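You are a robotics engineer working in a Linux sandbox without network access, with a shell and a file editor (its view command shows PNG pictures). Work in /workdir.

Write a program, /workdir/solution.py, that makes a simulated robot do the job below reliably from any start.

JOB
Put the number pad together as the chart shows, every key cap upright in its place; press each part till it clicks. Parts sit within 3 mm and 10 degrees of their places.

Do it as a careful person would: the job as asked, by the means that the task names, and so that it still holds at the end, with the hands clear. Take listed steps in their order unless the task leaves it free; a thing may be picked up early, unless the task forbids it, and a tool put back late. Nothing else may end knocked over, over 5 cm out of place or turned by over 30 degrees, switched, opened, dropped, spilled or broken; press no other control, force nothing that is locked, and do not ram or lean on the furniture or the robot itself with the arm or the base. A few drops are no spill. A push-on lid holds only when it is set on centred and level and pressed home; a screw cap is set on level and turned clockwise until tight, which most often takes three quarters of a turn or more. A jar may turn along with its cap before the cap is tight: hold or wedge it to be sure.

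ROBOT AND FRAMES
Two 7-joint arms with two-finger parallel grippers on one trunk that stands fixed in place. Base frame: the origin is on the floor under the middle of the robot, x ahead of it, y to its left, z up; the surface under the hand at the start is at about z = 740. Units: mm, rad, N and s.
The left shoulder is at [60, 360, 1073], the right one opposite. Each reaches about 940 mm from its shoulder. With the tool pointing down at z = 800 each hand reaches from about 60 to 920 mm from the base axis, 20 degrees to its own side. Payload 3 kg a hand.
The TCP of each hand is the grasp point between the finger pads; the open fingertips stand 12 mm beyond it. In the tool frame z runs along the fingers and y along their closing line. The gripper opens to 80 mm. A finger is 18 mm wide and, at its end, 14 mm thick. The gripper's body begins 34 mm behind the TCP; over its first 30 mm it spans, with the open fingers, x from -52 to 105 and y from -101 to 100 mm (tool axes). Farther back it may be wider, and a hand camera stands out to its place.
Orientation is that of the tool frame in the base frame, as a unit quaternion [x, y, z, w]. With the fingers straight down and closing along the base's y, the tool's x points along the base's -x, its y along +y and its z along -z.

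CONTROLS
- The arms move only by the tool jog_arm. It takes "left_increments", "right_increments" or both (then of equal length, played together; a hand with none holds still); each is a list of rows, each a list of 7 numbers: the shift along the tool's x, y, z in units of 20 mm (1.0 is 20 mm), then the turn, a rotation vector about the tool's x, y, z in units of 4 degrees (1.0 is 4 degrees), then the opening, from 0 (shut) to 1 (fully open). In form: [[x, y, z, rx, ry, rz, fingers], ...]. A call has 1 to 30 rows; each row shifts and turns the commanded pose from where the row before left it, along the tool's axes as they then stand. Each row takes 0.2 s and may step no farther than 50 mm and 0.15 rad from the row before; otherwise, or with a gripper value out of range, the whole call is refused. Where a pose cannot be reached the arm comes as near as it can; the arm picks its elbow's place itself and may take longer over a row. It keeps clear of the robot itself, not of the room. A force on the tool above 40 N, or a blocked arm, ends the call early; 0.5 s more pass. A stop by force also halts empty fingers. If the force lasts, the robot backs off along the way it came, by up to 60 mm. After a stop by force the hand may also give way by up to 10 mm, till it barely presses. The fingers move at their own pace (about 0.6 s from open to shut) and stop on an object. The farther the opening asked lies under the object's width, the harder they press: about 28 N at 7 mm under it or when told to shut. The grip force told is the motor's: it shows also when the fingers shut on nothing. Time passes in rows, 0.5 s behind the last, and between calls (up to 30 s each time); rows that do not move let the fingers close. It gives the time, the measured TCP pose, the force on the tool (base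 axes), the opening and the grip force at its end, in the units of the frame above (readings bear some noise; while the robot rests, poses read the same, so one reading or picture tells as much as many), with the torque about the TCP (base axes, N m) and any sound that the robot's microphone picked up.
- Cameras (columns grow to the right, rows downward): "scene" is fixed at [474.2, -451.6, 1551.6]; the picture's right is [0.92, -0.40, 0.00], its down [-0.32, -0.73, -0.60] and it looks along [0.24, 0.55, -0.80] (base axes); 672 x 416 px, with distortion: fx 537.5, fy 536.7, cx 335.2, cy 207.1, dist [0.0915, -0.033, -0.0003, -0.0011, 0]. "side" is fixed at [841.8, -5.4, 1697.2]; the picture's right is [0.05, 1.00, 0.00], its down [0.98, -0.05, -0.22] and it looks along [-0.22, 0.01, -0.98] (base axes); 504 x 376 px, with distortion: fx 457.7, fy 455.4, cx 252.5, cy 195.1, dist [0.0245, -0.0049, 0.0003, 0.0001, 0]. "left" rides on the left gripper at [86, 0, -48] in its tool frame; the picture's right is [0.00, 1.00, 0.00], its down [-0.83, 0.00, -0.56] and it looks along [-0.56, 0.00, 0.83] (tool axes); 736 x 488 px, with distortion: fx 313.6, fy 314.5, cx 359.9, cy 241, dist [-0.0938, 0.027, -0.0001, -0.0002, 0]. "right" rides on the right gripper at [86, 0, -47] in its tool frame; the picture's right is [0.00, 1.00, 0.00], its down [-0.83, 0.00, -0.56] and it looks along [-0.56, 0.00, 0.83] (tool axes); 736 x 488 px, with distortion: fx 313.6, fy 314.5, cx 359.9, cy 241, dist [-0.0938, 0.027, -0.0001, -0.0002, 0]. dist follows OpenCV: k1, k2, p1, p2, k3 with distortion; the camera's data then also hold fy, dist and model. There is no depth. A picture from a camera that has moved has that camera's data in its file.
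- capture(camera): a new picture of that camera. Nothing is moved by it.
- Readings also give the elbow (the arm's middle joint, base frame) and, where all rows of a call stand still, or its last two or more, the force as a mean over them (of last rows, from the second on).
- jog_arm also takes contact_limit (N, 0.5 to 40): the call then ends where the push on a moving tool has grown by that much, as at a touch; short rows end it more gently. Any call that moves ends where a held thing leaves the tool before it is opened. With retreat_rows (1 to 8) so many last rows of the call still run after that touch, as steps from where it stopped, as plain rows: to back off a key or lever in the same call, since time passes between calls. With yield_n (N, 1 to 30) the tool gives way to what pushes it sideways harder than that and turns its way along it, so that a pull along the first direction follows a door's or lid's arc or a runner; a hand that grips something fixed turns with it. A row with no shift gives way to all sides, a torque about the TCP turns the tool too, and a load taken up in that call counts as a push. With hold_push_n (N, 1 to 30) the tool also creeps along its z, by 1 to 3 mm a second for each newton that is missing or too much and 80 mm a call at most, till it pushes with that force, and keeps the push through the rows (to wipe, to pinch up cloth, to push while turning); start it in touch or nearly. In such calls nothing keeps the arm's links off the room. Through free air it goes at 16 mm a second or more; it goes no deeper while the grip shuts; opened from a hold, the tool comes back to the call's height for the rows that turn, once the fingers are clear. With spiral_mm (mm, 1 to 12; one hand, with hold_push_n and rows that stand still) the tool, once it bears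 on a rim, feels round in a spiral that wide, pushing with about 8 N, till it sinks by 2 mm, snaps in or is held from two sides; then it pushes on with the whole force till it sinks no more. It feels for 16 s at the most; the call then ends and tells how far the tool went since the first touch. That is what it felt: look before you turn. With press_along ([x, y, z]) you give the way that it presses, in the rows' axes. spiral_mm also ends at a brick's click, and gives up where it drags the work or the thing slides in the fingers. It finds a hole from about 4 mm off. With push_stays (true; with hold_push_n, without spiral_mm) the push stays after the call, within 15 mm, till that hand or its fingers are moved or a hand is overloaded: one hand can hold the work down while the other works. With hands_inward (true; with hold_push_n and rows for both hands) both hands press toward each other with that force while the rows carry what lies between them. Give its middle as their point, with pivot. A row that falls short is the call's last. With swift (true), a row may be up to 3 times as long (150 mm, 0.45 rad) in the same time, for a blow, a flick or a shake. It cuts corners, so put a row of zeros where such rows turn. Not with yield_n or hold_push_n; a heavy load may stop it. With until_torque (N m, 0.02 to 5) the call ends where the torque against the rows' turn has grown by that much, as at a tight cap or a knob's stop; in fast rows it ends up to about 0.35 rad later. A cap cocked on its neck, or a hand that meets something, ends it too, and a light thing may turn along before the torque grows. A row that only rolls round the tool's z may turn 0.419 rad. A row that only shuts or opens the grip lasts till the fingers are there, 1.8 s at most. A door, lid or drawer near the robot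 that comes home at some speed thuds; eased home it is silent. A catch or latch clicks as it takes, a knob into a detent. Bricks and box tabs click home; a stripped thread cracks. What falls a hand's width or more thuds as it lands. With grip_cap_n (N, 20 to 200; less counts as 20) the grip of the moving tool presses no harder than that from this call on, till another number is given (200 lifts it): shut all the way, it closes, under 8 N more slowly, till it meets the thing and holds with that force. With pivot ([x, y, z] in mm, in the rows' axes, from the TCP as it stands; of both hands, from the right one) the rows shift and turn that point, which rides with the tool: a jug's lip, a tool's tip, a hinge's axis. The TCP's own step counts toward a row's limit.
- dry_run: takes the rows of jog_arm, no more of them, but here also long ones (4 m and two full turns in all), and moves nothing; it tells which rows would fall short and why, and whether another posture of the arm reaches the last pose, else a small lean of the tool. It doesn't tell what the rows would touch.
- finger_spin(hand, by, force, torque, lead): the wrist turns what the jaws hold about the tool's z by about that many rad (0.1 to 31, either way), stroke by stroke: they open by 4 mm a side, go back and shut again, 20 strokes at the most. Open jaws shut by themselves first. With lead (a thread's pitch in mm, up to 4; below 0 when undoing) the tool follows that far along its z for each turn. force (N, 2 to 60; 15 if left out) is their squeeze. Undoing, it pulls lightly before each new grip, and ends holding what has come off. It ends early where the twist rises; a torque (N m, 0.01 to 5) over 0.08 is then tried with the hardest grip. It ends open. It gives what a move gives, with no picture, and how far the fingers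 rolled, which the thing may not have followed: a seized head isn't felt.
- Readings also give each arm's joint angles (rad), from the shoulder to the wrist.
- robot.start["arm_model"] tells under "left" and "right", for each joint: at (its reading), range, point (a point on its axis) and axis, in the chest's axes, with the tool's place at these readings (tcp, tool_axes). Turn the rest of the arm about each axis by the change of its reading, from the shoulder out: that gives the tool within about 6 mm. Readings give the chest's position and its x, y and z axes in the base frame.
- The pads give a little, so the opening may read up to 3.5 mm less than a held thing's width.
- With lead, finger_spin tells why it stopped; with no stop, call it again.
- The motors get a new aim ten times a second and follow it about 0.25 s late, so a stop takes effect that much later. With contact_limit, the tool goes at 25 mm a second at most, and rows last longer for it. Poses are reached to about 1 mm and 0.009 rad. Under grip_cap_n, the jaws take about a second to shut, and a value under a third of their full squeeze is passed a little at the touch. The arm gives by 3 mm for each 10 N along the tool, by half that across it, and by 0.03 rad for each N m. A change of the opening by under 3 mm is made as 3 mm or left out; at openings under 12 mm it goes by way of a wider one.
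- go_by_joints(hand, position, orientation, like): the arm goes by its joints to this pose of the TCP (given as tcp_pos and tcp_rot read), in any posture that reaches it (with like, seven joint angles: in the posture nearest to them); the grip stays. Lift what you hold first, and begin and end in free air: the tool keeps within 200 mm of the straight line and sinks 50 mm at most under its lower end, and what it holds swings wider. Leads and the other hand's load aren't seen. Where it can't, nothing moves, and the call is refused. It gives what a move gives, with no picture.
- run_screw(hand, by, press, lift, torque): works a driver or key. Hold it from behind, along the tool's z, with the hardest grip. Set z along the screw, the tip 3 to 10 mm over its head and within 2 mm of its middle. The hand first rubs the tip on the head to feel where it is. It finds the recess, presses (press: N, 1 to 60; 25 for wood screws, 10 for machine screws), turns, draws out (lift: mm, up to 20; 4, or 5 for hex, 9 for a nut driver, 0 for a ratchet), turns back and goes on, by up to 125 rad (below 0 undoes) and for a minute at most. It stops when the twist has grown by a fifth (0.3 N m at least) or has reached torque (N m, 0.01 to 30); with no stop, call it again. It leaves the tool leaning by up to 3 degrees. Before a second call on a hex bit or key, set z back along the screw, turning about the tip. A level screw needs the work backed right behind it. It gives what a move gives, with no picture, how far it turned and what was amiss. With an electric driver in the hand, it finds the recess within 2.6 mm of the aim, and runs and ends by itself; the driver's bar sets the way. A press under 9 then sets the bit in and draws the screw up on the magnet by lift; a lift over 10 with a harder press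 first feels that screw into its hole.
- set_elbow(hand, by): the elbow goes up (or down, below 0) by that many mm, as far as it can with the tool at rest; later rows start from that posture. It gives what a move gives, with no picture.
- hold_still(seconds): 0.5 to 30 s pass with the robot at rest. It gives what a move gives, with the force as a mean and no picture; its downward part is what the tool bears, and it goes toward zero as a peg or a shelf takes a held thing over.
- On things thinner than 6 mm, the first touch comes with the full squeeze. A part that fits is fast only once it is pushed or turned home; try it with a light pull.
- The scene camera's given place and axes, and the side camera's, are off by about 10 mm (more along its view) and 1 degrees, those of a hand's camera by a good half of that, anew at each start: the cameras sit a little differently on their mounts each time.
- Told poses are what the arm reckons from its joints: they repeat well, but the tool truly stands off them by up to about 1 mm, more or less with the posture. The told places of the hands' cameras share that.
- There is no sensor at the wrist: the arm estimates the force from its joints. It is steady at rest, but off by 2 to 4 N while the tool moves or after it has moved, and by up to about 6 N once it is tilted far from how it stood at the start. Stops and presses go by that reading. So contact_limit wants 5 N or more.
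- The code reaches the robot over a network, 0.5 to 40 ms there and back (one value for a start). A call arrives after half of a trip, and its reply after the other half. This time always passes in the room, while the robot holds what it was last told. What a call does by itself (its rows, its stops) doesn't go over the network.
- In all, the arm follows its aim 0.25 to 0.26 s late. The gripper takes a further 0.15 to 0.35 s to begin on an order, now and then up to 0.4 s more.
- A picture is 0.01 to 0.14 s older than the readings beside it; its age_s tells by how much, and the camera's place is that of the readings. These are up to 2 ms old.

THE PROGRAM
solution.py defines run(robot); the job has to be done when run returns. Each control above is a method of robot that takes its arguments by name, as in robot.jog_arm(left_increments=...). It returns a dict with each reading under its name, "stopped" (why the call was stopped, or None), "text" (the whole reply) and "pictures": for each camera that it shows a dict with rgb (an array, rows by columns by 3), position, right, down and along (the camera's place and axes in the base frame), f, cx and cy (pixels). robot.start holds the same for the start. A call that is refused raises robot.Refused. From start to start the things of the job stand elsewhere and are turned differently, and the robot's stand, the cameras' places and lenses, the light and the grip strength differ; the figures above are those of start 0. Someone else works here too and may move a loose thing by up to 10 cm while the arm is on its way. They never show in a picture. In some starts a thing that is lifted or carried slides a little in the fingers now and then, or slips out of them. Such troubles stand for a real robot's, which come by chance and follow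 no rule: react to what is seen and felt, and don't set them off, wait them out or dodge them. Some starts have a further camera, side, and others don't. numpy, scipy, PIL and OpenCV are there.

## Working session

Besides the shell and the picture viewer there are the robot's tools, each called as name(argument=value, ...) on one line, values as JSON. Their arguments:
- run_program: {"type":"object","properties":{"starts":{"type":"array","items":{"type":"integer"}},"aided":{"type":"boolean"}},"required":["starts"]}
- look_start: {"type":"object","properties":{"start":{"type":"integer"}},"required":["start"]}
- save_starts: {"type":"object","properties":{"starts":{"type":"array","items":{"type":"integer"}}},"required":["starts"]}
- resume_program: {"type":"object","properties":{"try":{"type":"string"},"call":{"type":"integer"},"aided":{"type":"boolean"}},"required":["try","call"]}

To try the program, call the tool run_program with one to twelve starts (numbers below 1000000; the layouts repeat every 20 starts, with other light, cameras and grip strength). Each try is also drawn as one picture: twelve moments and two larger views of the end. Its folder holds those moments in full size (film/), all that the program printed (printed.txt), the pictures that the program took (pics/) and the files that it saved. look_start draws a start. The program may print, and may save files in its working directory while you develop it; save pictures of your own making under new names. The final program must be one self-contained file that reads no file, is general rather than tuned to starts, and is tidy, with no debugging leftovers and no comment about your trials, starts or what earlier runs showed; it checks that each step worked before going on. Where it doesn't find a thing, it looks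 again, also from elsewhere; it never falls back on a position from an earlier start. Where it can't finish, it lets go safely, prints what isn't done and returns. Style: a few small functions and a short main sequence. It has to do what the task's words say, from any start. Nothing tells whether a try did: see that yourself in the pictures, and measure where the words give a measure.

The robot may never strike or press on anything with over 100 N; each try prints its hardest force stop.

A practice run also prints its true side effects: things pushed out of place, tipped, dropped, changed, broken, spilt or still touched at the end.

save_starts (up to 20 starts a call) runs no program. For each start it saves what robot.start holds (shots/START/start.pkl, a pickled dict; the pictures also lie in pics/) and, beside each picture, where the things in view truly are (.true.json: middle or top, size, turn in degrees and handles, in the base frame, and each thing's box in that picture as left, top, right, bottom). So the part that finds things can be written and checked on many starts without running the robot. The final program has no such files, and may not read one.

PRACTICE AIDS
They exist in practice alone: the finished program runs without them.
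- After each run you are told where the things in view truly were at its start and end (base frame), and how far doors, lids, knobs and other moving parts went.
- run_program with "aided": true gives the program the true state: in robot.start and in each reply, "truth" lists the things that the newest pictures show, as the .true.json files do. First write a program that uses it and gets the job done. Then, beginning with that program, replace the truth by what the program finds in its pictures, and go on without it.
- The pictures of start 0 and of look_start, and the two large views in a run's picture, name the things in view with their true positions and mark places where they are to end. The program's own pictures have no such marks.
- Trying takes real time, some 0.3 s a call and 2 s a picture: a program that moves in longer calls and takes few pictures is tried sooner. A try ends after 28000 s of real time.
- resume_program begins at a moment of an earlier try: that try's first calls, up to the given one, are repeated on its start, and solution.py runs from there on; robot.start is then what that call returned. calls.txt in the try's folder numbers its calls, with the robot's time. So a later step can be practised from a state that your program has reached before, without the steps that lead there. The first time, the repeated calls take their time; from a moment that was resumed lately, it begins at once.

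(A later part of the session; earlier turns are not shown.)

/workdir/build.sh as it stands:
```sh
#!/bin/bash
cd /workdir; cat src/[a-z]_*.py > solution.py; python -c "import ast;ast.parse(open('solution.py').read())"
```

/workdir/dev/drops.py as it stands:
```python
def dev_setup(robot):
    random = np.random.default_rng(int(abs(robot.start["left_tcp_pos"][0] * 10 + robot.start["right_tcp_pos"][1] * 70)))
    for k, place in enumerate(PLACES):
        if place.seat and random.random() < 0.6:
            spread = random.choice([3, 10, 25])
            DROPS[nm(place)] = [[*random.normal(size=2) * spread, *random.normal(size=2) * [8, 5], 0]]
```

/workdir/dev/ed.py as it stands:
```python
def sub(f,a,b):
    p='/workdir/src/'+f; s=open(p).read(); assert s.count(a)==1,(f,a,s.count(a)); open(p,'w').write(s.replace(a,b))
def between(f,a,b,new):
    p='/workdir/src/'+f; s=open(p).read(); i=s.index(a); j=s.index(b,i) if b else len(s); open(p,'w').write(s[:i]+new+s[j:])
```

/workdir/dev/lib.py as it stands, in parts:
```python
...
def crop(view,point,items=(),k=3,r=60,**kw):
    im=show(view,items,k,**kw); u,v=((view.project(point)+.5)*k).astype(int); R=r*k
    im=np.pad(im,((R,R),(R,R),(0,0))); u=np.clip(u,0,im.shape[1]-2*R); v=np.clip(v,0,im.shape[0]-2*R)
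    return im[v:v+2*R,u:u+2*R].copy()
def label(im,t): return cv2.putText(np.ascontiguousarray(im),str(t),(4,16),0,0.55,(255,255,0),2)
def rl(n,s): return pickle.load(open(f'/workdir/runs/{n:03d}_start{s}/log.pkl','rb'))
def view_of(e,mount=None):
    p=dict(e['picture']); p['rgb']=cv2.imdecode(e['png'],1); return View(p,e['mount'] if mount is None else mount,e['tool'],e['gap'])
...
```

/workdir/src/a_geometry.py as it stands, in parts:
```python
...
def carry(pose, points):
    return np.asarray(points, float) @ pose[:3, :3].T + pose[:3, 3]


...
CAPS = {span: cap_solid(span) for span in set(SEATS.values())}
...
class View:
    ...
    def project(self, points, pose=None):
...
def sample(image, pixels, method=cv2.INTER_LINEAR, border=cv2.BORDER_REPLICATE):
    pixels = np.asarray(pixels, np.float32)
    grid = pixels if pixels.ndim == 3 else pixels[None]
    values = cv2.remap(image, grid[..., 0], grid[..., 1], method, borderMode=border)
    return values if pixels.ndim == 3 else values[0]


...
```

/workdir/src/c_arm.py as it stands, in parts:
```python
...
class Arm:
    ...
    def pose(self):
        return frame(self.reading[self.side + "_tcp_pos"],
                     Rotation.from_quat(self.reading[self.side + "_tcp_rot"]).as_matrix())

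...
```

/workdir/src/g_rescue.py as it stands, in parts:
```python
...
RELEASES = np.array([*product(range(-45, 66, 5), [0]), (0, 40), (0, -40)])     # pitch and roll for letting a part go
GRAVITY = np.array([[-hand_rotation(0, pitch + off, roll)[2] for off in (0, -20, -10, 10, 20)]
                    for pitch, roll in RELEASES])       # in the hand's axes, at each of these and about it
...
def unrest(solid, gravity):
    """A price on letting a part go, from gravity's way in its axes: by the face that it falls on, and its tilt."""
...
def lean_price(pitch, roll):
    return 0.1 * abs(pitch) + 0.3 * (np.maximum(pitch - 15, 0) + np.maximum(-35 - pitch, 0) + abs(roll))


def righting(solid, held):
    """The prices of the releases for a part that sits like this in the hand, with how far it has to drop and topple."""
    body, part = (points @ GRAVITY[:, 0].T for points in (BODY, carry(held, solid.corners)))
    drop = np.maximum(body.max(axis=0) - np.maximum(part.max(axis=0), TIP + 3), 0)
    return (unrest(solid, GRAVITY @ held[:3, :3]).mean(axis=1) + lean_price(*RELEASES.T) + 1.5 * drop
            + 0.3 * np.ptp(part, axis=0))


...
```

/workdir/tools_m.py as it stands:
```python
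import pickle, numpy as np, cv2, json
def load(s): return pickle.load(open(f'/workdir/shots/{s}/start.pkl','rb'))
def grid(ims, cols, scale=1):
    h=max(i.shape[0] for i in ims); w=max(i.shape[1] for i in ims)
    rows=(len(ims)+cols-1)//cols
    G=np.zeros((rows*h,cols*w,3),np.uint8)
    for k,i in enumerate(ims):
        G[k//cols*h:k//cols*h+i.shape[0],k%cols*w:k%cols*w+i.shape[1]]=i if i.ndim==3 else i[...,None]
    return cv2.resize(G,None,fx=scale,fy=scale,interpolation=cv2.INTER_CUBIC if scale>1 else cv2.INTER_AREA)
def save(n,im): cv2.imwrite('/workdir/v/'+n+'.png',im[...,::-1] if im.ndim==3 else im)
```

run_program(starts=[11,12,13,14,15,16])

```text
start 11: the program ran to its end; ended at 897 s after 674 calls; force stops 0; side effects: none; picture: runs/027_start11/film.png
truly, at the start (base frame, mm): penlight cell middle [849.0, 135.0, 757.0], turned -90.0 degrees; cell cover middle [849.0, -135.0, 755.0], turned -86.0 degrees; key cap middle [672.0, 168.0, 755.0], turned -92.0 degrees; key cap middle [789.0, -157.0, 755.0], turned -68.0 degrees; key cap middle [674.0, 222.0, 755.0], turned -68.0 degrees; key cap middle [787.0, 226.0, 755.0], turned -85.0 degrees; key cap middle [728.0, 113.0, 755.0], turned -89.0 degrees; key cap middle [734.0, -100.0, 755.0], turned 6.0 degrees; key cap middle [673.0, 110.0, 755.0], turned -101.0 degrees; key cap middle [729.0, 227.0, 755.0], turned -82.0 degrees; key cap middle [730.0, 169.0, 755.0], turned -112.0 degrees; key cap middle [729.0, -216.0, 755.0], turned -10.0 degrees; key cap middle [673.0, -216.0, 755.0], turned -75.0 degrees; key cap middle [790.0, -215.0, 755.0], turned -108.0 degrees; key cap middle [731.0, -157.0, 755.0], turned -74.0 degrees; wide key cap middle [790.0, 111.0,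 755.0], turned -109.0 degrees
truly, at the end (base frame, mm): penlight cell middle [798.0, 5.0, 760.0], turned -90.0 degrees; cell cover middle [798.0, 5.0, 765.0], turned -90.0 degrees; key cap middle [769.0, 34.0, 776.0], turned -90.0 degrees; key cap middle [769.0, 15.0, 776.0], turned -90.0 degrees; key cap middle [769.0, -4.0, 776.0], turned -90.0 degrees; key cap middle [769.0, -23.0, 776.0], turned -90.0 degrees; key cap middle [750.0, 34.0, 776.0], turned -90.0 degrees; key cap middle [750.0, 15.0, 776.0], turned -90.0 degrees; key cap middle [750.0, -4.0, 776.0], turned -91.0 degrees; key cap middle [731.0, 34.0, 776.0], turned -90.0 degrees; key cap middle [731.0, 15.0, 776.0], turned -90.0 degrees; key cap middle [731.0, -4.0, 776.0], turned -90.0 degrees; key cap middle [712.0, 34.0, 776.0], turned -90.0 degrees; key cap middle [712.0, 15.0, 776.0], turned -90.0 degrees; key cap middle [712.0, -4.0, 776.0], turned -89.0 degrees; wide key cap middle [693.0, 24.0, 776.0], turned -87.0 degrees
cell #22 detour
cell cover #26 push right price 29 from [ 871. -135.  766.] [180.   0.  20.] by [-22.   0.   0.]
The number pad is together.
end 897.0

start 12: the program ran to its end; ended at 1144 s after 885 calls; force stops 0; side effects: none; picture: runs/027_start12/film.png
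truly, at the start (base frame, mm): penlight cell middle [849.0, 135.0, 757.0], turned -90.0 degrees; cell cover middle [849.0, -135.0, 755.0], turned -86.0 degrees; key cap middle [672.0, 168.0, 755.0], turned -92.0 degrees; key cap middle [789.0, -157.0, 755.0], turned -68.0 degrees; key cap middle [674.0, 222.0, 755.0], turned -68.0 degrees; key cap middle [787.0, 226.0, 755.0], turned -85.0 degrees; key cap middle [728.0, 113.0, 755.0], turned -89.0 degrees; key cap middle [733.0, -100.0, 755.0], turned 6.0 degrees; key cap middle [673.0, 110.0, 755.0], turned -101.0 degrees; key cap middle [729.0, 227.0, 755.0], turned -82.0 degrees; key cap middle [730.0, 169.0, 755.0], turned -112.0 degrees; key cap middle [729.0, -216.0, 755.0], turned -10.0 degrees; key cap middle [673.0, -216.0, 755.0], turned -75.0 degrees; key cap middle [790.0, -215.0, 755.0], turned -108.0 degrees; key cap middle [731.0, -157.0, 755.0], turned -74.0 degrees; wide key cap middle [790.0, 111.0, 755.0], turned -109.0 degrees
truly, at the end (base frame, mm): penlight cell middle [797.0, 5.0, 760.0], turned -90.0 degrees; cell cover middle [797.0, 5.0, 765.0], turned -90.0 degrees; key cap middle [769.0, 34.0, 776.0], turned -90.0 degrees; key cap middle [769.0, 15.0, 776.0], turned -90.0 degrees; key cap middle [769.0, -4.0, 776.0], turned -91.0 degrees; key cap middle [769.0, -23.0, 777.0], turned -90.0 degrees; key cap middle [750.0, 34.0, 776.0], turned -90.0 degrees; key cap middle [750.0, 15.0, 776.0], turned -90.0 degrees; key cap middle [750.0, -4.0, 776.0], turned -90.0 degrees; key cap middle [731.0, 34.0, 776.0], turned -90.0 degrees; key cap middle [731.0, 15.0, 776.0], turned -90.0 degrees; key cap middle [731.0, -4.0, 776.0], turned -86.0 degrees; key cap middle [712.0, 34.0,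 776.0], turned -90.0 degrees; key cap middle [712.0, 15.0, 776.0], turned -90.0 degrees; key cap middle [712.0, -4.0, 776.0], turned -90.0 degrees; wide key cap middle [693.0, 25.0, 776.0], turned -90.0 degrees
cell cover #27 push right price 21 from [ 871. -135.  765.] [180.   0.  20.] by [-22.   0.   0.]
+ #97 TROUBLE it slipped out of the fingers
2 #121 TROUBLE it slipped out of the fingers
2 #137 locate at [ 746. -148.] 0 [ 784.76 -211.52  760.69   77.95  179.  ] 1.01
2 #137 rescue right price 128 w 16 from [ 784. -215.  766.] [ 78.  -0. -25.] to [ 776. -213.  770.] [120.   0.  45.] tilt 109.44
2 #153 locate at [ 776. -214.] 0 [ 776.86 -214.75  758.75   32.81   99.05] 1.08
2 #153 rescue right price 31 w 16 from [ 781. -220.  765.] [123.   0. -15.] to [ 776. -214.  770.] [120.   0.  45.] tilt 39.05
The number pad is together.
end 1144.3

start 13: the program ran to its end; ended at 931 s after 695 calls; force stops 0; side effects: none; picture: runs/027_start13/film.png
truly, at the start (base frame, mm): penlight cell middle [849.0, 135.0, 757.0], turned -90.0 degrees; cell cover middle [849.0, -135.0, 755.0], turned -86.0 degrees; key cap middle [672.0, 168.0, 755.0], turned -92.0 degrees; key cap middle [789.0, -157.0, 755.0], turned -68.0 degrees; key cap middle [674.0, 222.0, 755.0], turned -68.0 degrees; key cap middle [787.0, 226.0, 755.0], turned -85.0 degrees; key cap middle [728.0, 113.0, 755.0], turned -89.0 degrees; key cap middle [733.0, -100.0, 755.0], turned 6.0 degrees; key cap middle [673.0, 110.0, 755.0], turned -101.0 degrees; key cap middle [729.0, 227.0, 755.0], turned -82.0 degrees; key cap middle [730.0, 169.0, 755.0], turned -112.0 degrees; key cap middle [729.0, -216.0, 755.0], turned -10.0 degrees; key cap middle [673.0, -216.0, 755.0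], turned -75.0 degrees; key cap middle [790.0, -215.0, 755.0], turned -108.0 degrees; key cap middle [731.0, -157.0, 755.0], turned -74.0 degrees; wide key cap middle [790.0, 111.0, 755.0], turned -109.0 degrees
truly, at the end (base frame, mm): penlight cell middle [798.0, 4.0, 760.0], turned -89.0 degrees; cell cover middle [798.0, 4.0, 765.0], turned -90.0 degrees; key cap middle [769.0, 33.0, 776.0], turned -89.0 degrees; key cap middle [769.0, 14.0, 776.0], turned -90.0 degrees; key cap middle [769.0, -5.0, 776.0], turned -90.0 degrees; key cap middle [769.0, -24.0, 776.0], turned -90.0 degrees; key cap middle [750.0, 33.0, 776.0], turned -90.0 degrees; key cap middle [750.0, 14.0, 776.0], turned -89.0 degrees; key cap middle [750.0, -5.0, 776.0], turned -90.0 degrees; key cap middle [731.0, 33.0, 776.0], turned -90.0 degrees; key cap middle [731.0, 14.0, 776.0], turned -91.0 degrees; key cap middle [731.0, -5.0, 776.0], turned -92.0 degrees; key cap middle [712.0, 33.0, 776.0], turned -87.0 degrees; key cap middle [712.0, 14.0, 776.0], turned -90.0 degrees; key cap middle [712.0, -5.0, 776.0], turned -90.0 degrees; wide key cap middle [693.0, 23.0, 776.0], turned -90.0 degrees
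cell #22 detour
cell cover #26 push right price 21 from [ 872. -135.  765.] [180.   0.  20.] by [-22.   0.   0.]
cell cover #34 rescue right price 31 w 26 from [ 847. -152.  767.] [ 92.  -5. -15.] to [ 709. -266.  767.] [ -0.   0. -15.] tilt 0.01
The number pad is together.
end 931.5

start 14: the program ran to its end; ended at 1307 s after 953 calls; force stops 0; side effects: none; picture: runs/027_start14/film.png
truly, at the start (base frame, mm): penlight cell middle [849.0, 135.0, 757.0], turned -90.0 degrees; cell cover middle [849.0, -135.0, 755.0], turned -86.0 degrees; key cap middle [672.0, 168.0, 755.0], turned -92.0 degrees; key cap middle [789.0, -157.0, 755.0], turned -68.0 degrees; key cap middle [674.0, 222.0, 755.0], turned -68.0 degrees; key cap middle [787.0, 226.0, 755.0], turned -85.0 degrees; key cap middle [728.0, 113.0, 755.0], turned -89.0 degrees; key cap middle [733.0, -100.0, 755.0], turned 6.0 degrees; key cap middle [673.0, 110.0, 755.0], turned -101.0 degrees; key cap middle [729.0, 227.0, 755.0], turned -82.0 degrees; key cap middle [730.0, 169.0, 755.0], turned -112.0 degrees; key cap middle [729.0, -216.0, 755.0], turned -10.0 degrees; key cap middle [673.0, -216.0, 755.0], turned -75.0 degrees; key cap middle [790.0, -215.0, 755.0], turned -108.0 degrees; key cap middle [731.0, -157.0, 755.0], turned -74.0 degrees; wide key cap middle [790.0, 111.0, 755.0], turned -109.0 degrees
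truly, at the end (base frame, mm): penlight cell middle [798.0, 5.0, 760.0], turned -90.0 degrees; cell cover middle [798.0, 5.0, 765.0], turned 90.0 degrees; key cap middle [769.0, 34.0, 776.0], turned -90.0 degrees; key cap middle [769.0, 15.0, 776.0], turned -90.0 degrees; key cap middle [769.0, -4.0, 776.0], turned -89.0 degrees; key cap middle [769.0, -23.0, 776.0], turned -90.0 degrees; key cap middle [750.0, 34.0, 776.0], turned -90.0 degrees; key cap middle [750.0, 15.0, 776.0], turned -90.0 degrees; key cap middle [750.0, -4.0, 776.0], turned -90.0 degrees; key cap middle [731.0, 34.0, 776.0], turned -90.0 degrees; key cap middle [731.0, 15.0, 776.0], turned -88.0 degrees; key cap middle [731.0, -4.0, 776.0], turned -90.0 degrees; key cap middle [712.0, 34.0, 776.0], turned -90.0 degrees; key cap middle [712.0, 15.0, 776.0], turned -90.0 degrees; key cap middle [712.0, -4.0, 776.0], turned -90.0 degrees; wide key cap middle [693.0, 24.0, 776.0], turned -90.0 degrees
cell #23 detour
cell cover #27 rescue right price 46 w 26 from [ 847. -129.  768.] [ 94. -10.  -0.] to [ 741. -266.  768.] [-0.  0.  0.] tilt 0.05
- #39 TROUBLE it slipped out of the fingers
- #55 locate at [772.  44.] 0 [ 786.24  103.66  758.22 -104.87   21.04] 0.15
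- #61 locate at [667.  44.] 0 [615.73  81.59 757.04   0.75 110.82] 0.24
- #67 locate at [772. -62.] 0 [721.14 -23.22 775.44  76.87 138.98] 0.1
- #73 locate at [772. 149.] 0 [753.4  126.8  758.37  33.31  98.89] 0.93
- #73 rescue left price 76 w 11 from [755. 121. 767.] [ 33.   5. -15.] to [774. 234. 796.] [-30. -40.  -0.] tilt 50.0
- #89 locate at [774. 234.] 0 [759.52 215.52 760.51  53.79 179.05] 1.06
- #89 rescue left price 133 w 16 from [758. 217. 765.] [-36.   0. -15.] to [783. 233. 770.] [-135.    0.   45.] tilt 120.64
- #105 locate at [782. 234.] 0 [ 781.02  232.95  758.39 -132.08   99.24] 1.09
- #105 rescue left price 31 w 16 from [786. 238. 765.] [-134.    0.  -15.] to [785. 254. 770.] [-105.    0.   45.] tilt 39.24
The number pad is together.
end 1307.1

start 15: the program ran to its end; ended at 1046 s after 818 calls; force stops 0; side effects: none; picture: runs/027_start15/film.png
truly, at the start (base frame, mm): penlight cell middle [849.0, 135.0, 757.0], turned -90.0 degrees; cell cover middle [849.0, -135.0, 755.0], turned -86.0 degrees; key cap middle [672.0, 168.0, 755.0], turned -92.0 degrees; key cap middle [789.0, -157.0, 755.0], turned -68.0 degrees; key cap middle [674.0, 222.0, 755.0], turned -68.0 degrees; key cap middle [787.0, 226.0, 755.0], turned -85.0 degrees; key cap middle [728.0, 113.0, 755.0], turned -89.0 degrees; key cap middle [734.0, -100.0, 755.0], turned 6.0 degrees; key cap middle [673.0, 110.0, 755.0], turned -101.0 degrees; key cap middle [729.0, 227.0, 755.0], turned -82.0 degrees; key cap middle [730.0, 169.0, 755.0], turned -112.0 degrees; key cap middle [729.0, -216.0, 755.0], turned -10.0 degrees; key cap middle [673.0, -216.0, 755.0], turned -75.0 degrees; key cap middle [790.0, -215.0, 755.0], turned -108.0 degrees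; key cap middle [731.0, -157.0, 755.0], turned -74.0 degrees; wide key cap middle [790.0, 111.0, 755.0], turned -109.0 degrees
truly, at the end (base frame, mm): penlight cell middle [798.0, 5.0, 760.0], turned -90.0 degrees; cell cover middle [798.0, 5.0, 765.0], turned -90.0 degrees; key cap middle [769.0, 34.0, 776.0], turned -90.0 degrees; key cap middle [769.0, 15.0, 776.0], turned -90.0 degrees; key cap middle [769.0, -4.0, 776.0], turned -90.0 degrees; key cap middle [769.0, -24.0, 776.0], turned -91.0 degrees; key cap middle [750.0, 34.0, 776.0], turned -90.0 degrees; key cap middle [750.0, 15.0, 776.0], turned -90.0 degrees; key cap middle [750.0, -4.0, 776.0], turned -91.0 degrees; key cap middle [731.0, 34.0, 776.0], turned -89.0 degrees; key cap middle [731.0, 15.0, 776.0], turned -90.0 degrees; key cap middle [731.0, -4.0, 776.0], turned -90.0 degrees; key cap middle [712.0, 34.0, 776.0], turned -90.0 degrees; key cap middle [712.0, 15.0, 776.0], turned -90.0 degrees; key cap middle [712.0, -4.0, 776.0], turned -90.0 degrees; wide key cap middle [693.0, 24.0, 776.0], turned -91.0 degrees
cell #22 detour
cell cover #26 push right price 22 from [ 871. -135.  766.] [180.   0.  20.] by [-22.   0.   0.]
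1 #76 TROUBLE it slipped out of the fingers
3 #93 put back
3 #93 TROUBLE it slid in the fingers
5 #114 put back
5 #114 TROUBLE it slid in the fingers
The number pad is together.
end 1046.2

start 16: the program ran to its end; ended at 1356 s after 1011 calls; force stops 0; side effects: none; picture: runs/027_start16/film.png
truly, at the start (base frame, mm): penlight cell middle [849.0, 135.0, 757.0], turned -90.0 degrees; cell cover middle [849.0, -135.0, 755.0], turned -86.0 degrees; key cap middle [672.0, 168.0, 755.0], turned -92.0 degrees; key cap middle [789.0, -157.0, 755.0], turned -68.0 degrees; key cap middle [674.0, 222.0, 755.0], turned -68.0 degrees; key cap middle [787.0, 226.0, 755.0], turned -85.0 degrees; key cap middle [728.0, 113.0, 755.0], turned -89.0 degrees; key cap middle [733.0, -100.0, 755.0], turned 6.0 degrees; key cap middle [673.0, 110.0, 755.0], turned -101.0 degrees; key cap middle [729.0, 227.0, 755.0], turned -82.0 degrees; key cap middle [730.0, 169.0, 755.0], turned -112.0 degrees; key cap middle [729.0, -216.0, 755.0], turned -10.0 degrees; key cap middle [673.0, -216.0, 755.0], turned -75.0 degrees; key cap middle [790.0, -215.0, 755.0], turned -108.0 degrees; key cap middle [731.0, -157.0, 755.0], turned -74.0 degrees; wide key cap middle [790.0, 111.0, 755.0], turned -109.0 degrees
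truly, at the end (base frame, mm): penlight cell middle [797.0, 4.0, 760.0], turned -91.0 degrees; cell cover middle [797.0, 4.0, 765.0], turned -90.0 degrees; key cap middle [769.0, 33.0, 776.0], turned -90.0 degrees; key cap middle [769.0, 14.0, 776.0], turned -90.0 degrees; key cap middle [769.0, -5.0, 776.0], turned -91.0 degrees; key cap middle [769.0, -24.0, 776.0], turned -91.0 degrees; key cap middle [750.0, 33.0, 776.0], turned -89.0 degrees; key cap middle [750.0, 14.0, 776.0], turned -90.0 degrees; key cap middle [750.0, -5.0, 776.0], turned -90.0 degrees; key cap middle [731.0, 33.0, 776.0], turned -91.0 degrees; key cap middle [731.0, 14.0, 776.0], turned -90.0 degrees; key cap middle [731.0, -5.0, 776.0], turned -89.0 degrees; key cap middle [712.0, 33.0, 776.0], turned -89.0 degrees; key cap middle [712.0, 14.0, 776.0], turned -89.0 degrees; key cap middle [712.0, -5.0, 776.0], turned -89.0 degrees; wide key cap middle [693.0, 23.0, 776.0], turned -91.0 degrees
cell #22 detour
cell cover #26 push right price 21 from [ 872. -136.  765.] [180.   0.  20.] by [-22.   0.   0.]
/ #52 TROUBLE it slipped out of the fingers
/ #68 locate at [766.  13.] 0 [763.61  13.72 770.72   2.42  40.13] 0.79
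/ #68 push left price 47 from [787.  14. 789.] [-90.  10.  -0.] by [-26.   0.   0.]
/ #82 locate at [760.  14.] 0 [762.88  13.8  770.81 -89.13  40.57] 0.77
/ #82 push right price 44 from [786.  14. 789.] [ 90. -10.   0.] by [-26.   0.   0.]
/ #96 locate at [760.  14.] 0 [739.92  22.05 778.51 -64.9  143.67] 0.99
/ #96 rescue left price 163 w 17 from [739.  26. 790.] [-74.  15. -10.] to [678. 172. 769.] [-105.   -0.   35.] tilt 101.1
/ #97 TROUBLE it slipped out of the fingers
/ #113 locate at [739.  27.] 0 [734.67  26.44 770.57  89.8   39.9 ] 0.96
/ #113 rescue left price 23 w 16 from [739.  26. 786.] [-0. -0. 10.] to [664. 166. 767.] [-45.  -0. -15.] tilt 14.9
+ #162 put back
+ #162 TROUBLE it slid in the fingers
6 #182 TROUBLE it slipped out of the fingers
The number pad is together.
end 1356.2
```

```bash
cd /workdir/dev && cat > fin.py <<'EOF'
from lib import *
r=int(sys.argv[1]); ims=[]
for s in map(int,sys.argv[2:]):
    L=rl(r,s); e=[e for e in L if e['tag']=='final'][0]; v=view_of(e)
    x,y=np.meshgrid(np.arange(92,-62,-.4),np.arange(56,-56,-.4),indexing='ij')
    im=sample(v.rgb,v.project(carry(e['pad'],np.dstack([x,y,0*x+32]))))
    ims.append(label(np.clip(im*200/np.percentile(im,95),0,255).astype(np.uint8),s))
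save('a',grid(ims,min(6,len(ims)),0.9))
EOF
python fin.py 27 11 12 13 14 15 16; ls ../runs/027_start11 ../runs/027_start11/film
```

```text
../runs/027_start11:
calls.txt
film
film.png
log.pkl
pics
printed.txt
solution.py
trace.txt

../runs/027_start11/film:
00_0s.png
01_37s.png
02_74s.png
03_111s.png
04_163s.png
05_228s.png
06_284s.png
07_394s.png
08_541s.png
09_667s.png
10_782s.png
11_897s.png
```

View /workdir/v/a.png

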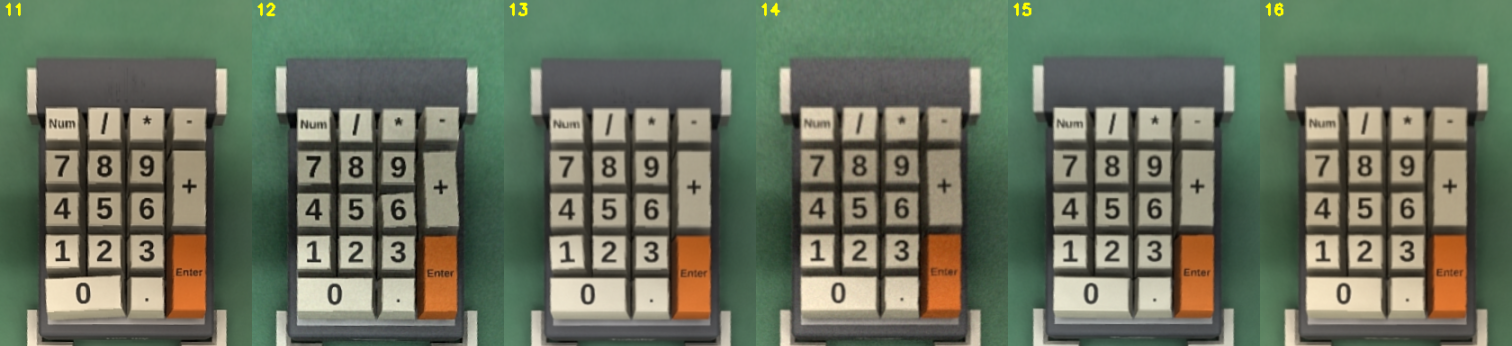

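View /workdir/runs/027_start16/film.png

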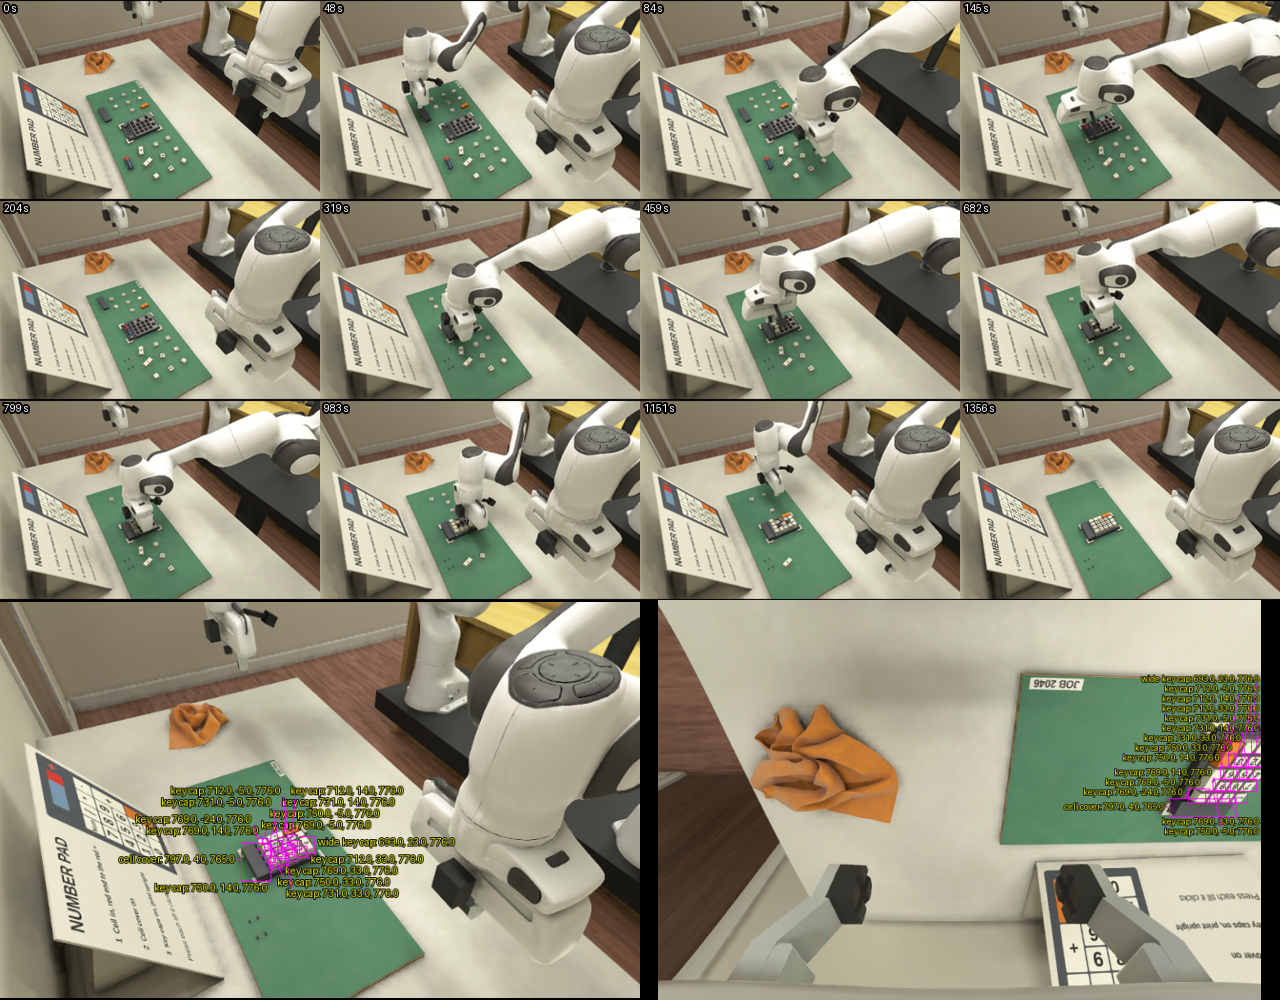

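```bash
cd /workdir/dev && python - <<'EOF'
from ed import *
sub('g_rescue.py','''    return (unrest(solid, GRAVITY @ held[:3, :3]).mean(axis=1) + lean_price(*RELEASES.T) + 1.5 * drop
            + 0.3 * np.ptp(part, axis=0))''','''    return (unrest(solid, GRAVITY @ held[:3, :3]).mean(axis=1) + lean_price(*RELEASES.T)
            + 130 * drop / solid.size.max() + 0.3 * np.ptp(part, axis=0))''')
EOF
cd ..; cp -r src bak/src_027; ./build.sh; cat dev/drops.py >> solution.py
```

```text
(no output)
```

run_program(starts=[17,18])

```text
start 17: the program ran to its end; ended at 2725 s after 2036 calls; force stops 0; side effects: none; picture: runs/028_start17/film.png
truly, at the start (base frame, mm): penlight cell middle [849.0, 135.0, 757.0], turned -90.0 degrees; cell cover middle [849.0, -135.0, 755.0], turned -86.0 degrees; key cap middle [672.0, 168.0, 755.0], turned -92.0 degrees; key cap middle [789.0, -157.0, 755.0], turned -68.0 degrees; key cap middle [674.0, 222.0, 755.0], turned -68.0 degrees; key cap middle [787.0, 226.0, 755.0], turned -85.0 degrees; key cap middle [728.0, 113.0, 755.0], turned -89.0 degrees; key cap middle [734.0, -100.0, 755.0], turned 6.0 degrees; key cap middle [673.0, 110.0, 755.0], turned -101.0 degrees; key cap middle [729.0, 227.0, 755.0], turned -82.0 degrees; key cap middle [730.0, 169.0, 755.0], turned -112.0 degrees; key cap middle [729.0, -216.0, 755.0], turned -10.0 degrees; key cap middle [673.0, -216.0, 755.0], turned -75.0 degrees; key cap middle [790.0, -215.0, 755.0], turned -108.0 degrees; key cap middle [731.0, -157.0, 755.0], turned -74.0 degrees; wide key cap middle [790.0, 111.0, 755.0], turned -109.0 degrees
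truly, at the end (base frame, mm): penlight cell middle [797.0, 5.0, 760.0], turned -89.0 degrees; cell cover middle [797.0, 5.0, 765.0], turned -90.0 degrees; key cap middle [769.0, 33.0, 776.0], turned -90.0 degrees; key cap middle [769.0, 14.0, 776.0], turned 90.0 degrees; key cap middle [769.0, -5.0, 776.0], turned -90.0 degrees; key cap middle [769.0, -24.0, 776.0], turned -90.0 degrees; key cap middle [750.0, 33.0, 776.0], turned -90.0 degrees; key cap middle [734.0, -100.0, 755.0], turned 6.0 degrees; key cap middle [750.0, -5.0, 776.0], turned -90.0 degrees; key cap middle [731.0, 33.0, 776.0], turned -90.0 degrees; key cap middle [730.0, 169.0, 755.0], turned -112.0 degrees; key cap middle [729.0, -216.0, 755.0], turned -10.0 degrees; key cap middle [673.0, -216.0, 755.0], turned -75.0 degrees; key cap middle [791.0, -215.0, 755.0], turned -108.0 degrees; key cap middle [731.0, -157.0, 755.0], turned -74.0 degrees; wide key cap middle [663.0, 172.0, 755.0], turned 153.0 degrees
tilt 39.34
* #126 TROUBLE it slipped out of the fingers
* #142 locate at [702. 104.] 0 [ 696.    118.81  759.02 -121.21   98.53] 1.0
* #142 rescue left price 38 w 16 from [693. 115. 768.] [ 55.   0. -25.] to [664. 160. 765.] [-105.   -0.   35.] tilt 38.53
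/ #154 drop [-11.   6.  -5.   2.   0.]
/ #154 TROUBLE dropped on purpose
/ #170 locate at [758.  20.] 0 [736.54 -21.14 771.87   3.31  44.21] 0.92
/ #170 rescue right price 77 w 19 from [735. -20. 789.] [ 93. -15.   5.] to [ 725. -270.  770.] [ 45.   0. -15.] tilt 24.14
/ #172 TROUBLE it slipped out of the fingers
/ #188 locate at [735. -19.] 0 [737.14 -19.13 771.67 -93.03  32.72] 1.07
/ #188 rescue right price 52 w 17 from [735. -20. 788.] [ 96. -15.  -0.] to [ 724. -270.  768.] [ 45.   0. -15.] tilt 13.36
/ #189 TROUBLE the fingers met something on the way down
/ #205 locate at [735. -21.] 0 [ 736.62  -19.27  771.7  -173.35   32.42] 1.09
/ #205 push left price 4 from [750.   7. 787.] [-45.   0.   0.] by [-16. -16.   0.]
/ #219 locate at [735. -18.] 0 [717.86 -27.26 764.8   -0.19   0.76] 0.82
/ #219 rescue right price 111 w 17 from [719. -27. 782.] [180.  -5.  45.] to [ 727. -270.  768.] [105.   0.  35.] tilt 9.27
9 #231 drop [ 3. -9.  3. -6.  0.]
9 #231 TROUBLE dropped on purpose
9 #247 locate at [751. -14.] 0 [793.58 -73.17 758.41   9.42  97.42] 0.71
9 #247 rescue right price 29 w 16 from [795. -80. 765.] [ 99.   0. -15.] to [ 685. -265.  770.] [135.  -0.  45.] tilt 37.42
4 #263 drop [-17.  -3. -11.  -7.   0.]
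4 #263 TROUBLE dropped on purpose
0 #279 drop [ 6. -1. -1. -0.  0.]
0 #279 TROUBLE dropped on purpose
0 #295 locate at [698.  23.] 2 [ 708.43   24.81  782.87 -127.94  163.45] 1.18
0 #295 rescue left price 116 w 37 from [708.  24. 786.] [ 53.  -0. -25.] to [666. 174. 765.] [-105.   -0.   40.] tilt 98.72
0 #311 locate at [666. 174.] 2 [666.85 177.   758.77  82.29  98.99] 1.03
0 #311 rescue left price 35 w 37 from [668. 184. 765.] [-102.   -0.  -15.] to [665. 174. 770.] [-120.   -0.   45.] tilt 38.99
0 #322 TROUBLE no grip suits it
0 #336 TROUBLE it slipped out of the fingers
0 #351 TROUBLE no grip suits it
0 #366 TROUBLE no grip suits it
0 #381 TROUBLE no grip suits it
0 #396 TROUBLE no grip suits it
0 #411 TROUBLE no grip suits it
0 #426 TROUBLE no grip suits it
0 #441 TROUBLE no grip suits it
0 #456 TROUBLE no grip suits it
0 #471 TROUBLE no grip suits it
0 #486 TROUBLE no grip suits it
0 #501 TROUBLE no grip suits it
0 #516 TROUBLE no grip suits it
Stopped: no grip suits it.
undone 10
end 2724.8

start 18: the program ran to its end; ended at 2403 s after 1728 calls; force stops 0; side effects: none; picture: runs/028_start18/film.png
truly, at the start (base frame, mm): penlight cell middle [849.0, 135.0, 757.0], turned -90.0 degrees; cell cover middle [849.0, -135.0, 755.0], turned -86.0 degrees; key cap middle [672.0, 168.0, 755.0], turned -92.0 degrees; key cap middle [789.0, -157.0, 755.0], turned -68.0 degrees; key cap middle [674.0, 222.0, 755.0], turned -68.0 degrees; key cap middle [787.0, 226.0, 755.0], turned -85.0 degrees; key cap middle [728.0, 113.0, 755.0], turned -89.0 degrees; key cap middle [733.0, -100.0, 755.0], turned 6.0 degrees; key cap middle [673.0, 110.0, 755.0], turned -101.0 degrees; key cap middle [729.0, 227.0, 755.0], turned -82.0 degrees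; key cap middle [730.0, 169.0, 755.0], turned -112.0 degrees; key cap middle [729.0, -216.0, 755.0], turned -10.0 degrees; key cap middle [673.0, -216.0, 755.0], turned -75.0 degrees; key cap middle [790.0, -215.0, 755.0], turned -108.0 degrees; key cap middle [731.0, -157.0, 755.0], turned -74.0 degrees; wide key cap middle [790.0, 111.0, 755.0], turned -109.0 degrees
truly, at the end (base frame, mm): penlight cell middle [797.0, 4.0, 760.0], turned -90.0 degrees; cell cover middle [797.0, 4.0, 765.0], turned 90.0 degrees; key cap middle [769.0, 33.0, 776.0], turned -90.0 degrees; key cap middle [769.0, 14.0, 776.0], turned 89.0 degrees; key cap middle [769.0, -5.0, 776.0], turned -89.0 degrees; key cap middle [769.0, -24.0, 776.0], turned -90.0 degrees; key cap middle [750.0, 33.0, 776.0], turned -90.0 degrees; key cap middle [734.0, -100.0, 755.0], turned 6.0 degrees; key cap middle [750.0, -5.0, 776.0], turned -89.0 degrees; key cap middle [731.0, 33.0, 776.0], turned -90.0 degrees; key cap middle [730.0, 169.0, 755.0], turned -112.0 degrees; key cap middle [729.0, -216.0, 755.0], turned -10.0 degrees; key cap middle [673.0, -216.0, 755.0], turned -75.0 degrees; key cap middle [791.0, -215.0, 755.0], turned -108.0 degrees; key cap middle [731.0, -157.0, 755.0], turned -74.0 degrees; wide key cap middle [693.0, 23.0, 777.0], turned -90.0 degrees
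ROUBLE dropped on purpose
. #256 locate at [690. -17.] 0 [615.33  51.46 752.35  93.78  70.84] 0.18
. #262 locate at [584. -17.] 0 [ 573.17   -6.54  749.47 -116.09   98.99] 0.54
. #268 locate at [ 690. -123.] 0 [618.87 -95.79 758.9   88.31  94.72] 0.27
. #274 locate at [690.  89.] 0 [751.65  32.95 790.54  90.73 177.36] 0.14
. #280 locate at [795. -17.] 0 [766.37 -24.19 781.6   87.86  21.66] 0.08
. #286 locate at [ 584. -123.] 0 [ 611.13 -182.01  750.71 -179.69  129.77] 0.24
. #292 locate at [584.  89.] 0 [611.92  19.78 750.23 -87.72 129.09] 0.23
. #298 locate at [ 795. -123.] 0 [ 732.97 -158.43  758.5    17.93   17.35] 0.07
. #304 locate at [795.  89.] 0 [751.59  36.06 781.59   8.07  31.57] 0.15
. #310 locate at [ 690. -228.] 0 [ 634.1  -268.5   759.78 -158.37   98.44] 0.34
. #316 locate at [690. 194.] 0 [619.35 196.56 758.6   90.66  91.54] 0.23
. #320 locate at [901. -17.] 0 [895.44   2.62 744.85  94.6   35.42] 0.4
. #326 locate at [ 584. -228.] 0 [ 611.33 -170.31  750.72    1.07  128.3 ] 0.24
. #332 locate at [584. 194.] 0 [ 610.32  131.25  751.55 -142.98  130.6 ] 0.21
. #338 locate at [ 795. -228.] 0 [ 729.31 -217.41  758.5    -6.61   20.36] 0.06
. #344 locate at [795. 194.] 0 [794.81 168.43 758.83 113.04   7.69] 0.09
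. #349 locate at [ 901. -123.] 0 [898.35 -64.92 756.09   0.45 153.2 ] 0.32
. #353 locate at [901.  89.] 0 [899.98  19.68 754.92 -93.66 151.67] 0.27
. #358 locate at [ 901. -228.] 0 [ 893.57 -166.    756.88  175.27  130.85] 0.3
. #363 locate at [901. 194.] 0 [893.3  137.45 757.16 -94.98 127.09] 0.28
. #369 locate at [ 690. -334.] 0 [ 755.42 -315.44  751.04   95.87  124.47] 0.21
. #375 locate at [690. 300.] 0 [647.81 321.02 750.58  85.57 110.22] 0.26
. #381 locate at [ 584. -334.] 0 [ 651.66 -315.28  751.99  179.54  128.4 ] 0.22
. #387 locate at [584. 300.] 0 [638.91 321.55 750.11 179.93 108.44] 0.25
. #393 locate at [ 795. -334.] 0 [ 812.86 -317.29  753.33  169.28  126.99] 0.22
. #399 locate at [795. 300.] 0 [ 756.47  321.28  751.35 -179.35  110.22] 0.25
. #404 locate at [ 901. -334.] 0 [ 833.22 -316.25  751.52  174.74  135.42] 0.22
. #409 locate at [901. 300.] 0 [889.78 239.16 758.5   10.1  102.21] 0.25
. #415 locate at [690. 405.] 0 [745.77 327.3  750.74  88.28 139.17] 0.22
. #421 locate at [584. 405.] 0 [629.37 327.73 750.92  81.93 139.7 ] 0.22
. #427 locate at [795. 405.] 0 [856.72 331.24 752.52  66.41 139.83] 0.21
. #432 locate at [901. 405.] 0 [853.55 330.04 751.06  12.83 146.68] 0.17
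Stopped: a part was not found.
undone 9
end 2402.8
```

```bash
cd /workdir/dev && awk '/picture 316 /,/picture 328 /' ../runs/028_start17/trace.txt | grep -v "^   \. " | cut -c1-200; head -20 ../runs/028_start17/printed.txt | cut -c1-150; cat > t47.py <<'EOF'
from lib import *
L=rl(28,18); pose=L[262]['found'][0][1]
ims=[label(crop(view_of(L[i]),pose[:3,3],[(CAPS[1,1],pose)] if i%2 else [],k=3,r=42,tint=False),i) for i in range(257,263)]
L=rl(28,17)
ims+=[label(crop(view_of(L[i]),np.array([663,172,755]),k=2,r=63,tint=False),f"{i} {L[i]['tag']}") for i in (317,318,319,320,321,322)]
save('a',grid(ims,6))
EOF
python t47.py
```

```text
   # picture 316 survey
   # picture 317 survey
plan 0 left price 2.4 hand [ 0.  0. 13.] [-30.14   0.     0.    -0.  ] [-90.   0.   0.  -0.] body 32.7
   # picture 318 over 0
plan 0 left price 4.0 hand [ 0.  0. 13.] [-120.09    0.      0.     -0.  ] [0. 0. 0. 0.] body 37.0
   # picture 319 over 0
plan 0 left price 2.4 hand [ 0.  0. 13.] [-30.16   0.     0.     0.  ] [-90.   0.   0.  -0.] body 32.7
   # picture 320 over 0
plan 0 left price 4.0 hand [ 0.  0. 13.] [-120.06    0.      0.     -0.  ] [0. 0. 0. 0.] body 37.0
   # picture 321 over 0
plan 0 left price 2.4 hand [ 0.  0. 13.] [-30.18   0.     0.     0.  ] [-90.   0.   0.  -0.] body 32.7
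   # picture 322 over 0
EVENT 0 TROUBLE no grip suits it
   # picture 323 landed
   stem 1 [-0.21  0.25] 0.47
   stem 2 [-0.28  0.18] 0.47
pad shift [-0.27  0.27]
print [0.3  0.28 0.31]
   # picture 324 landed
   stem 1 [-0.09  0.17] 0.47
   stem 2 [-0.12  0.02] 0.47
pad shift [-0.1   0.07]
print [0.35 0.31 0.31]
   # picture 325 survey
   # picture 326 survey
   # picture 327 survey
   # picture 328 survey
cell #22 detour
cell cover #26 push right price 25 from [ 871. -135.  766.] [180.   0.  20.] by [-22.   0.   0.]
cell cover #34 rescue right price 41 w 26 from [ 843. -139.  767.] [ 91.  -5. -10.] to [ 711. -266.  767.] [ -0.   0. -10.] tilt 0.01
- #46 drop [ 4. -6.  7.  3.  0.]
- #46 not there [ 0.44  1.36  0.1   0.48 -0.04  1.32  0.48]
- #46 not there [0.47 1.36 0.06 0.47 0.01 1.33 0.48]
- #46 put back
- #46 TROUBLE the left hand did not get to [772. -29. 831.]
Num #62 drop [-2. -3. -0.  2.  0.]
Num #62 TROUBLE dropped on purpose
Num #78 locate at [765.  30.] 0 [ 785.38  103.91  758.95 -110.08   17.27] 0.21
Num #84 locate at [660.  30.] 0 [610.75 -33.14 746.51 -88.84  22.53] 0.24
Num #90 locate at [765. -75.] 0 [ 750.44  -77.75  758.55 -123.09   98.69] 0.93
Num #90 rescue right price 28 w 17 from [746. -82. 765.] [ 44.  -0. -15.] to [ 785. -265.  770.] [135.  -0.  45.] tilt 38.69
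* #102 drop [-44.  21.  -6.   9.   0.]
* #102 TROUBLE dropped on purpose
* #118 locate at [724.  18.] 0 [697.75   4.07 776.64   3.9  101.61] 1.03
* #118 rescue left price 70 w 21 from [697.   9. 785.] [-101.   10.  -25.] to [665. 161. 765.] [-105.   -0.   35.] tilt 39.34
* #126 TROUBLE it slipped out of the fingers
* #142 locate at [702. 104.] 0 [ 696.    118.81  759.02 -121.21   98.53] 1.0
```

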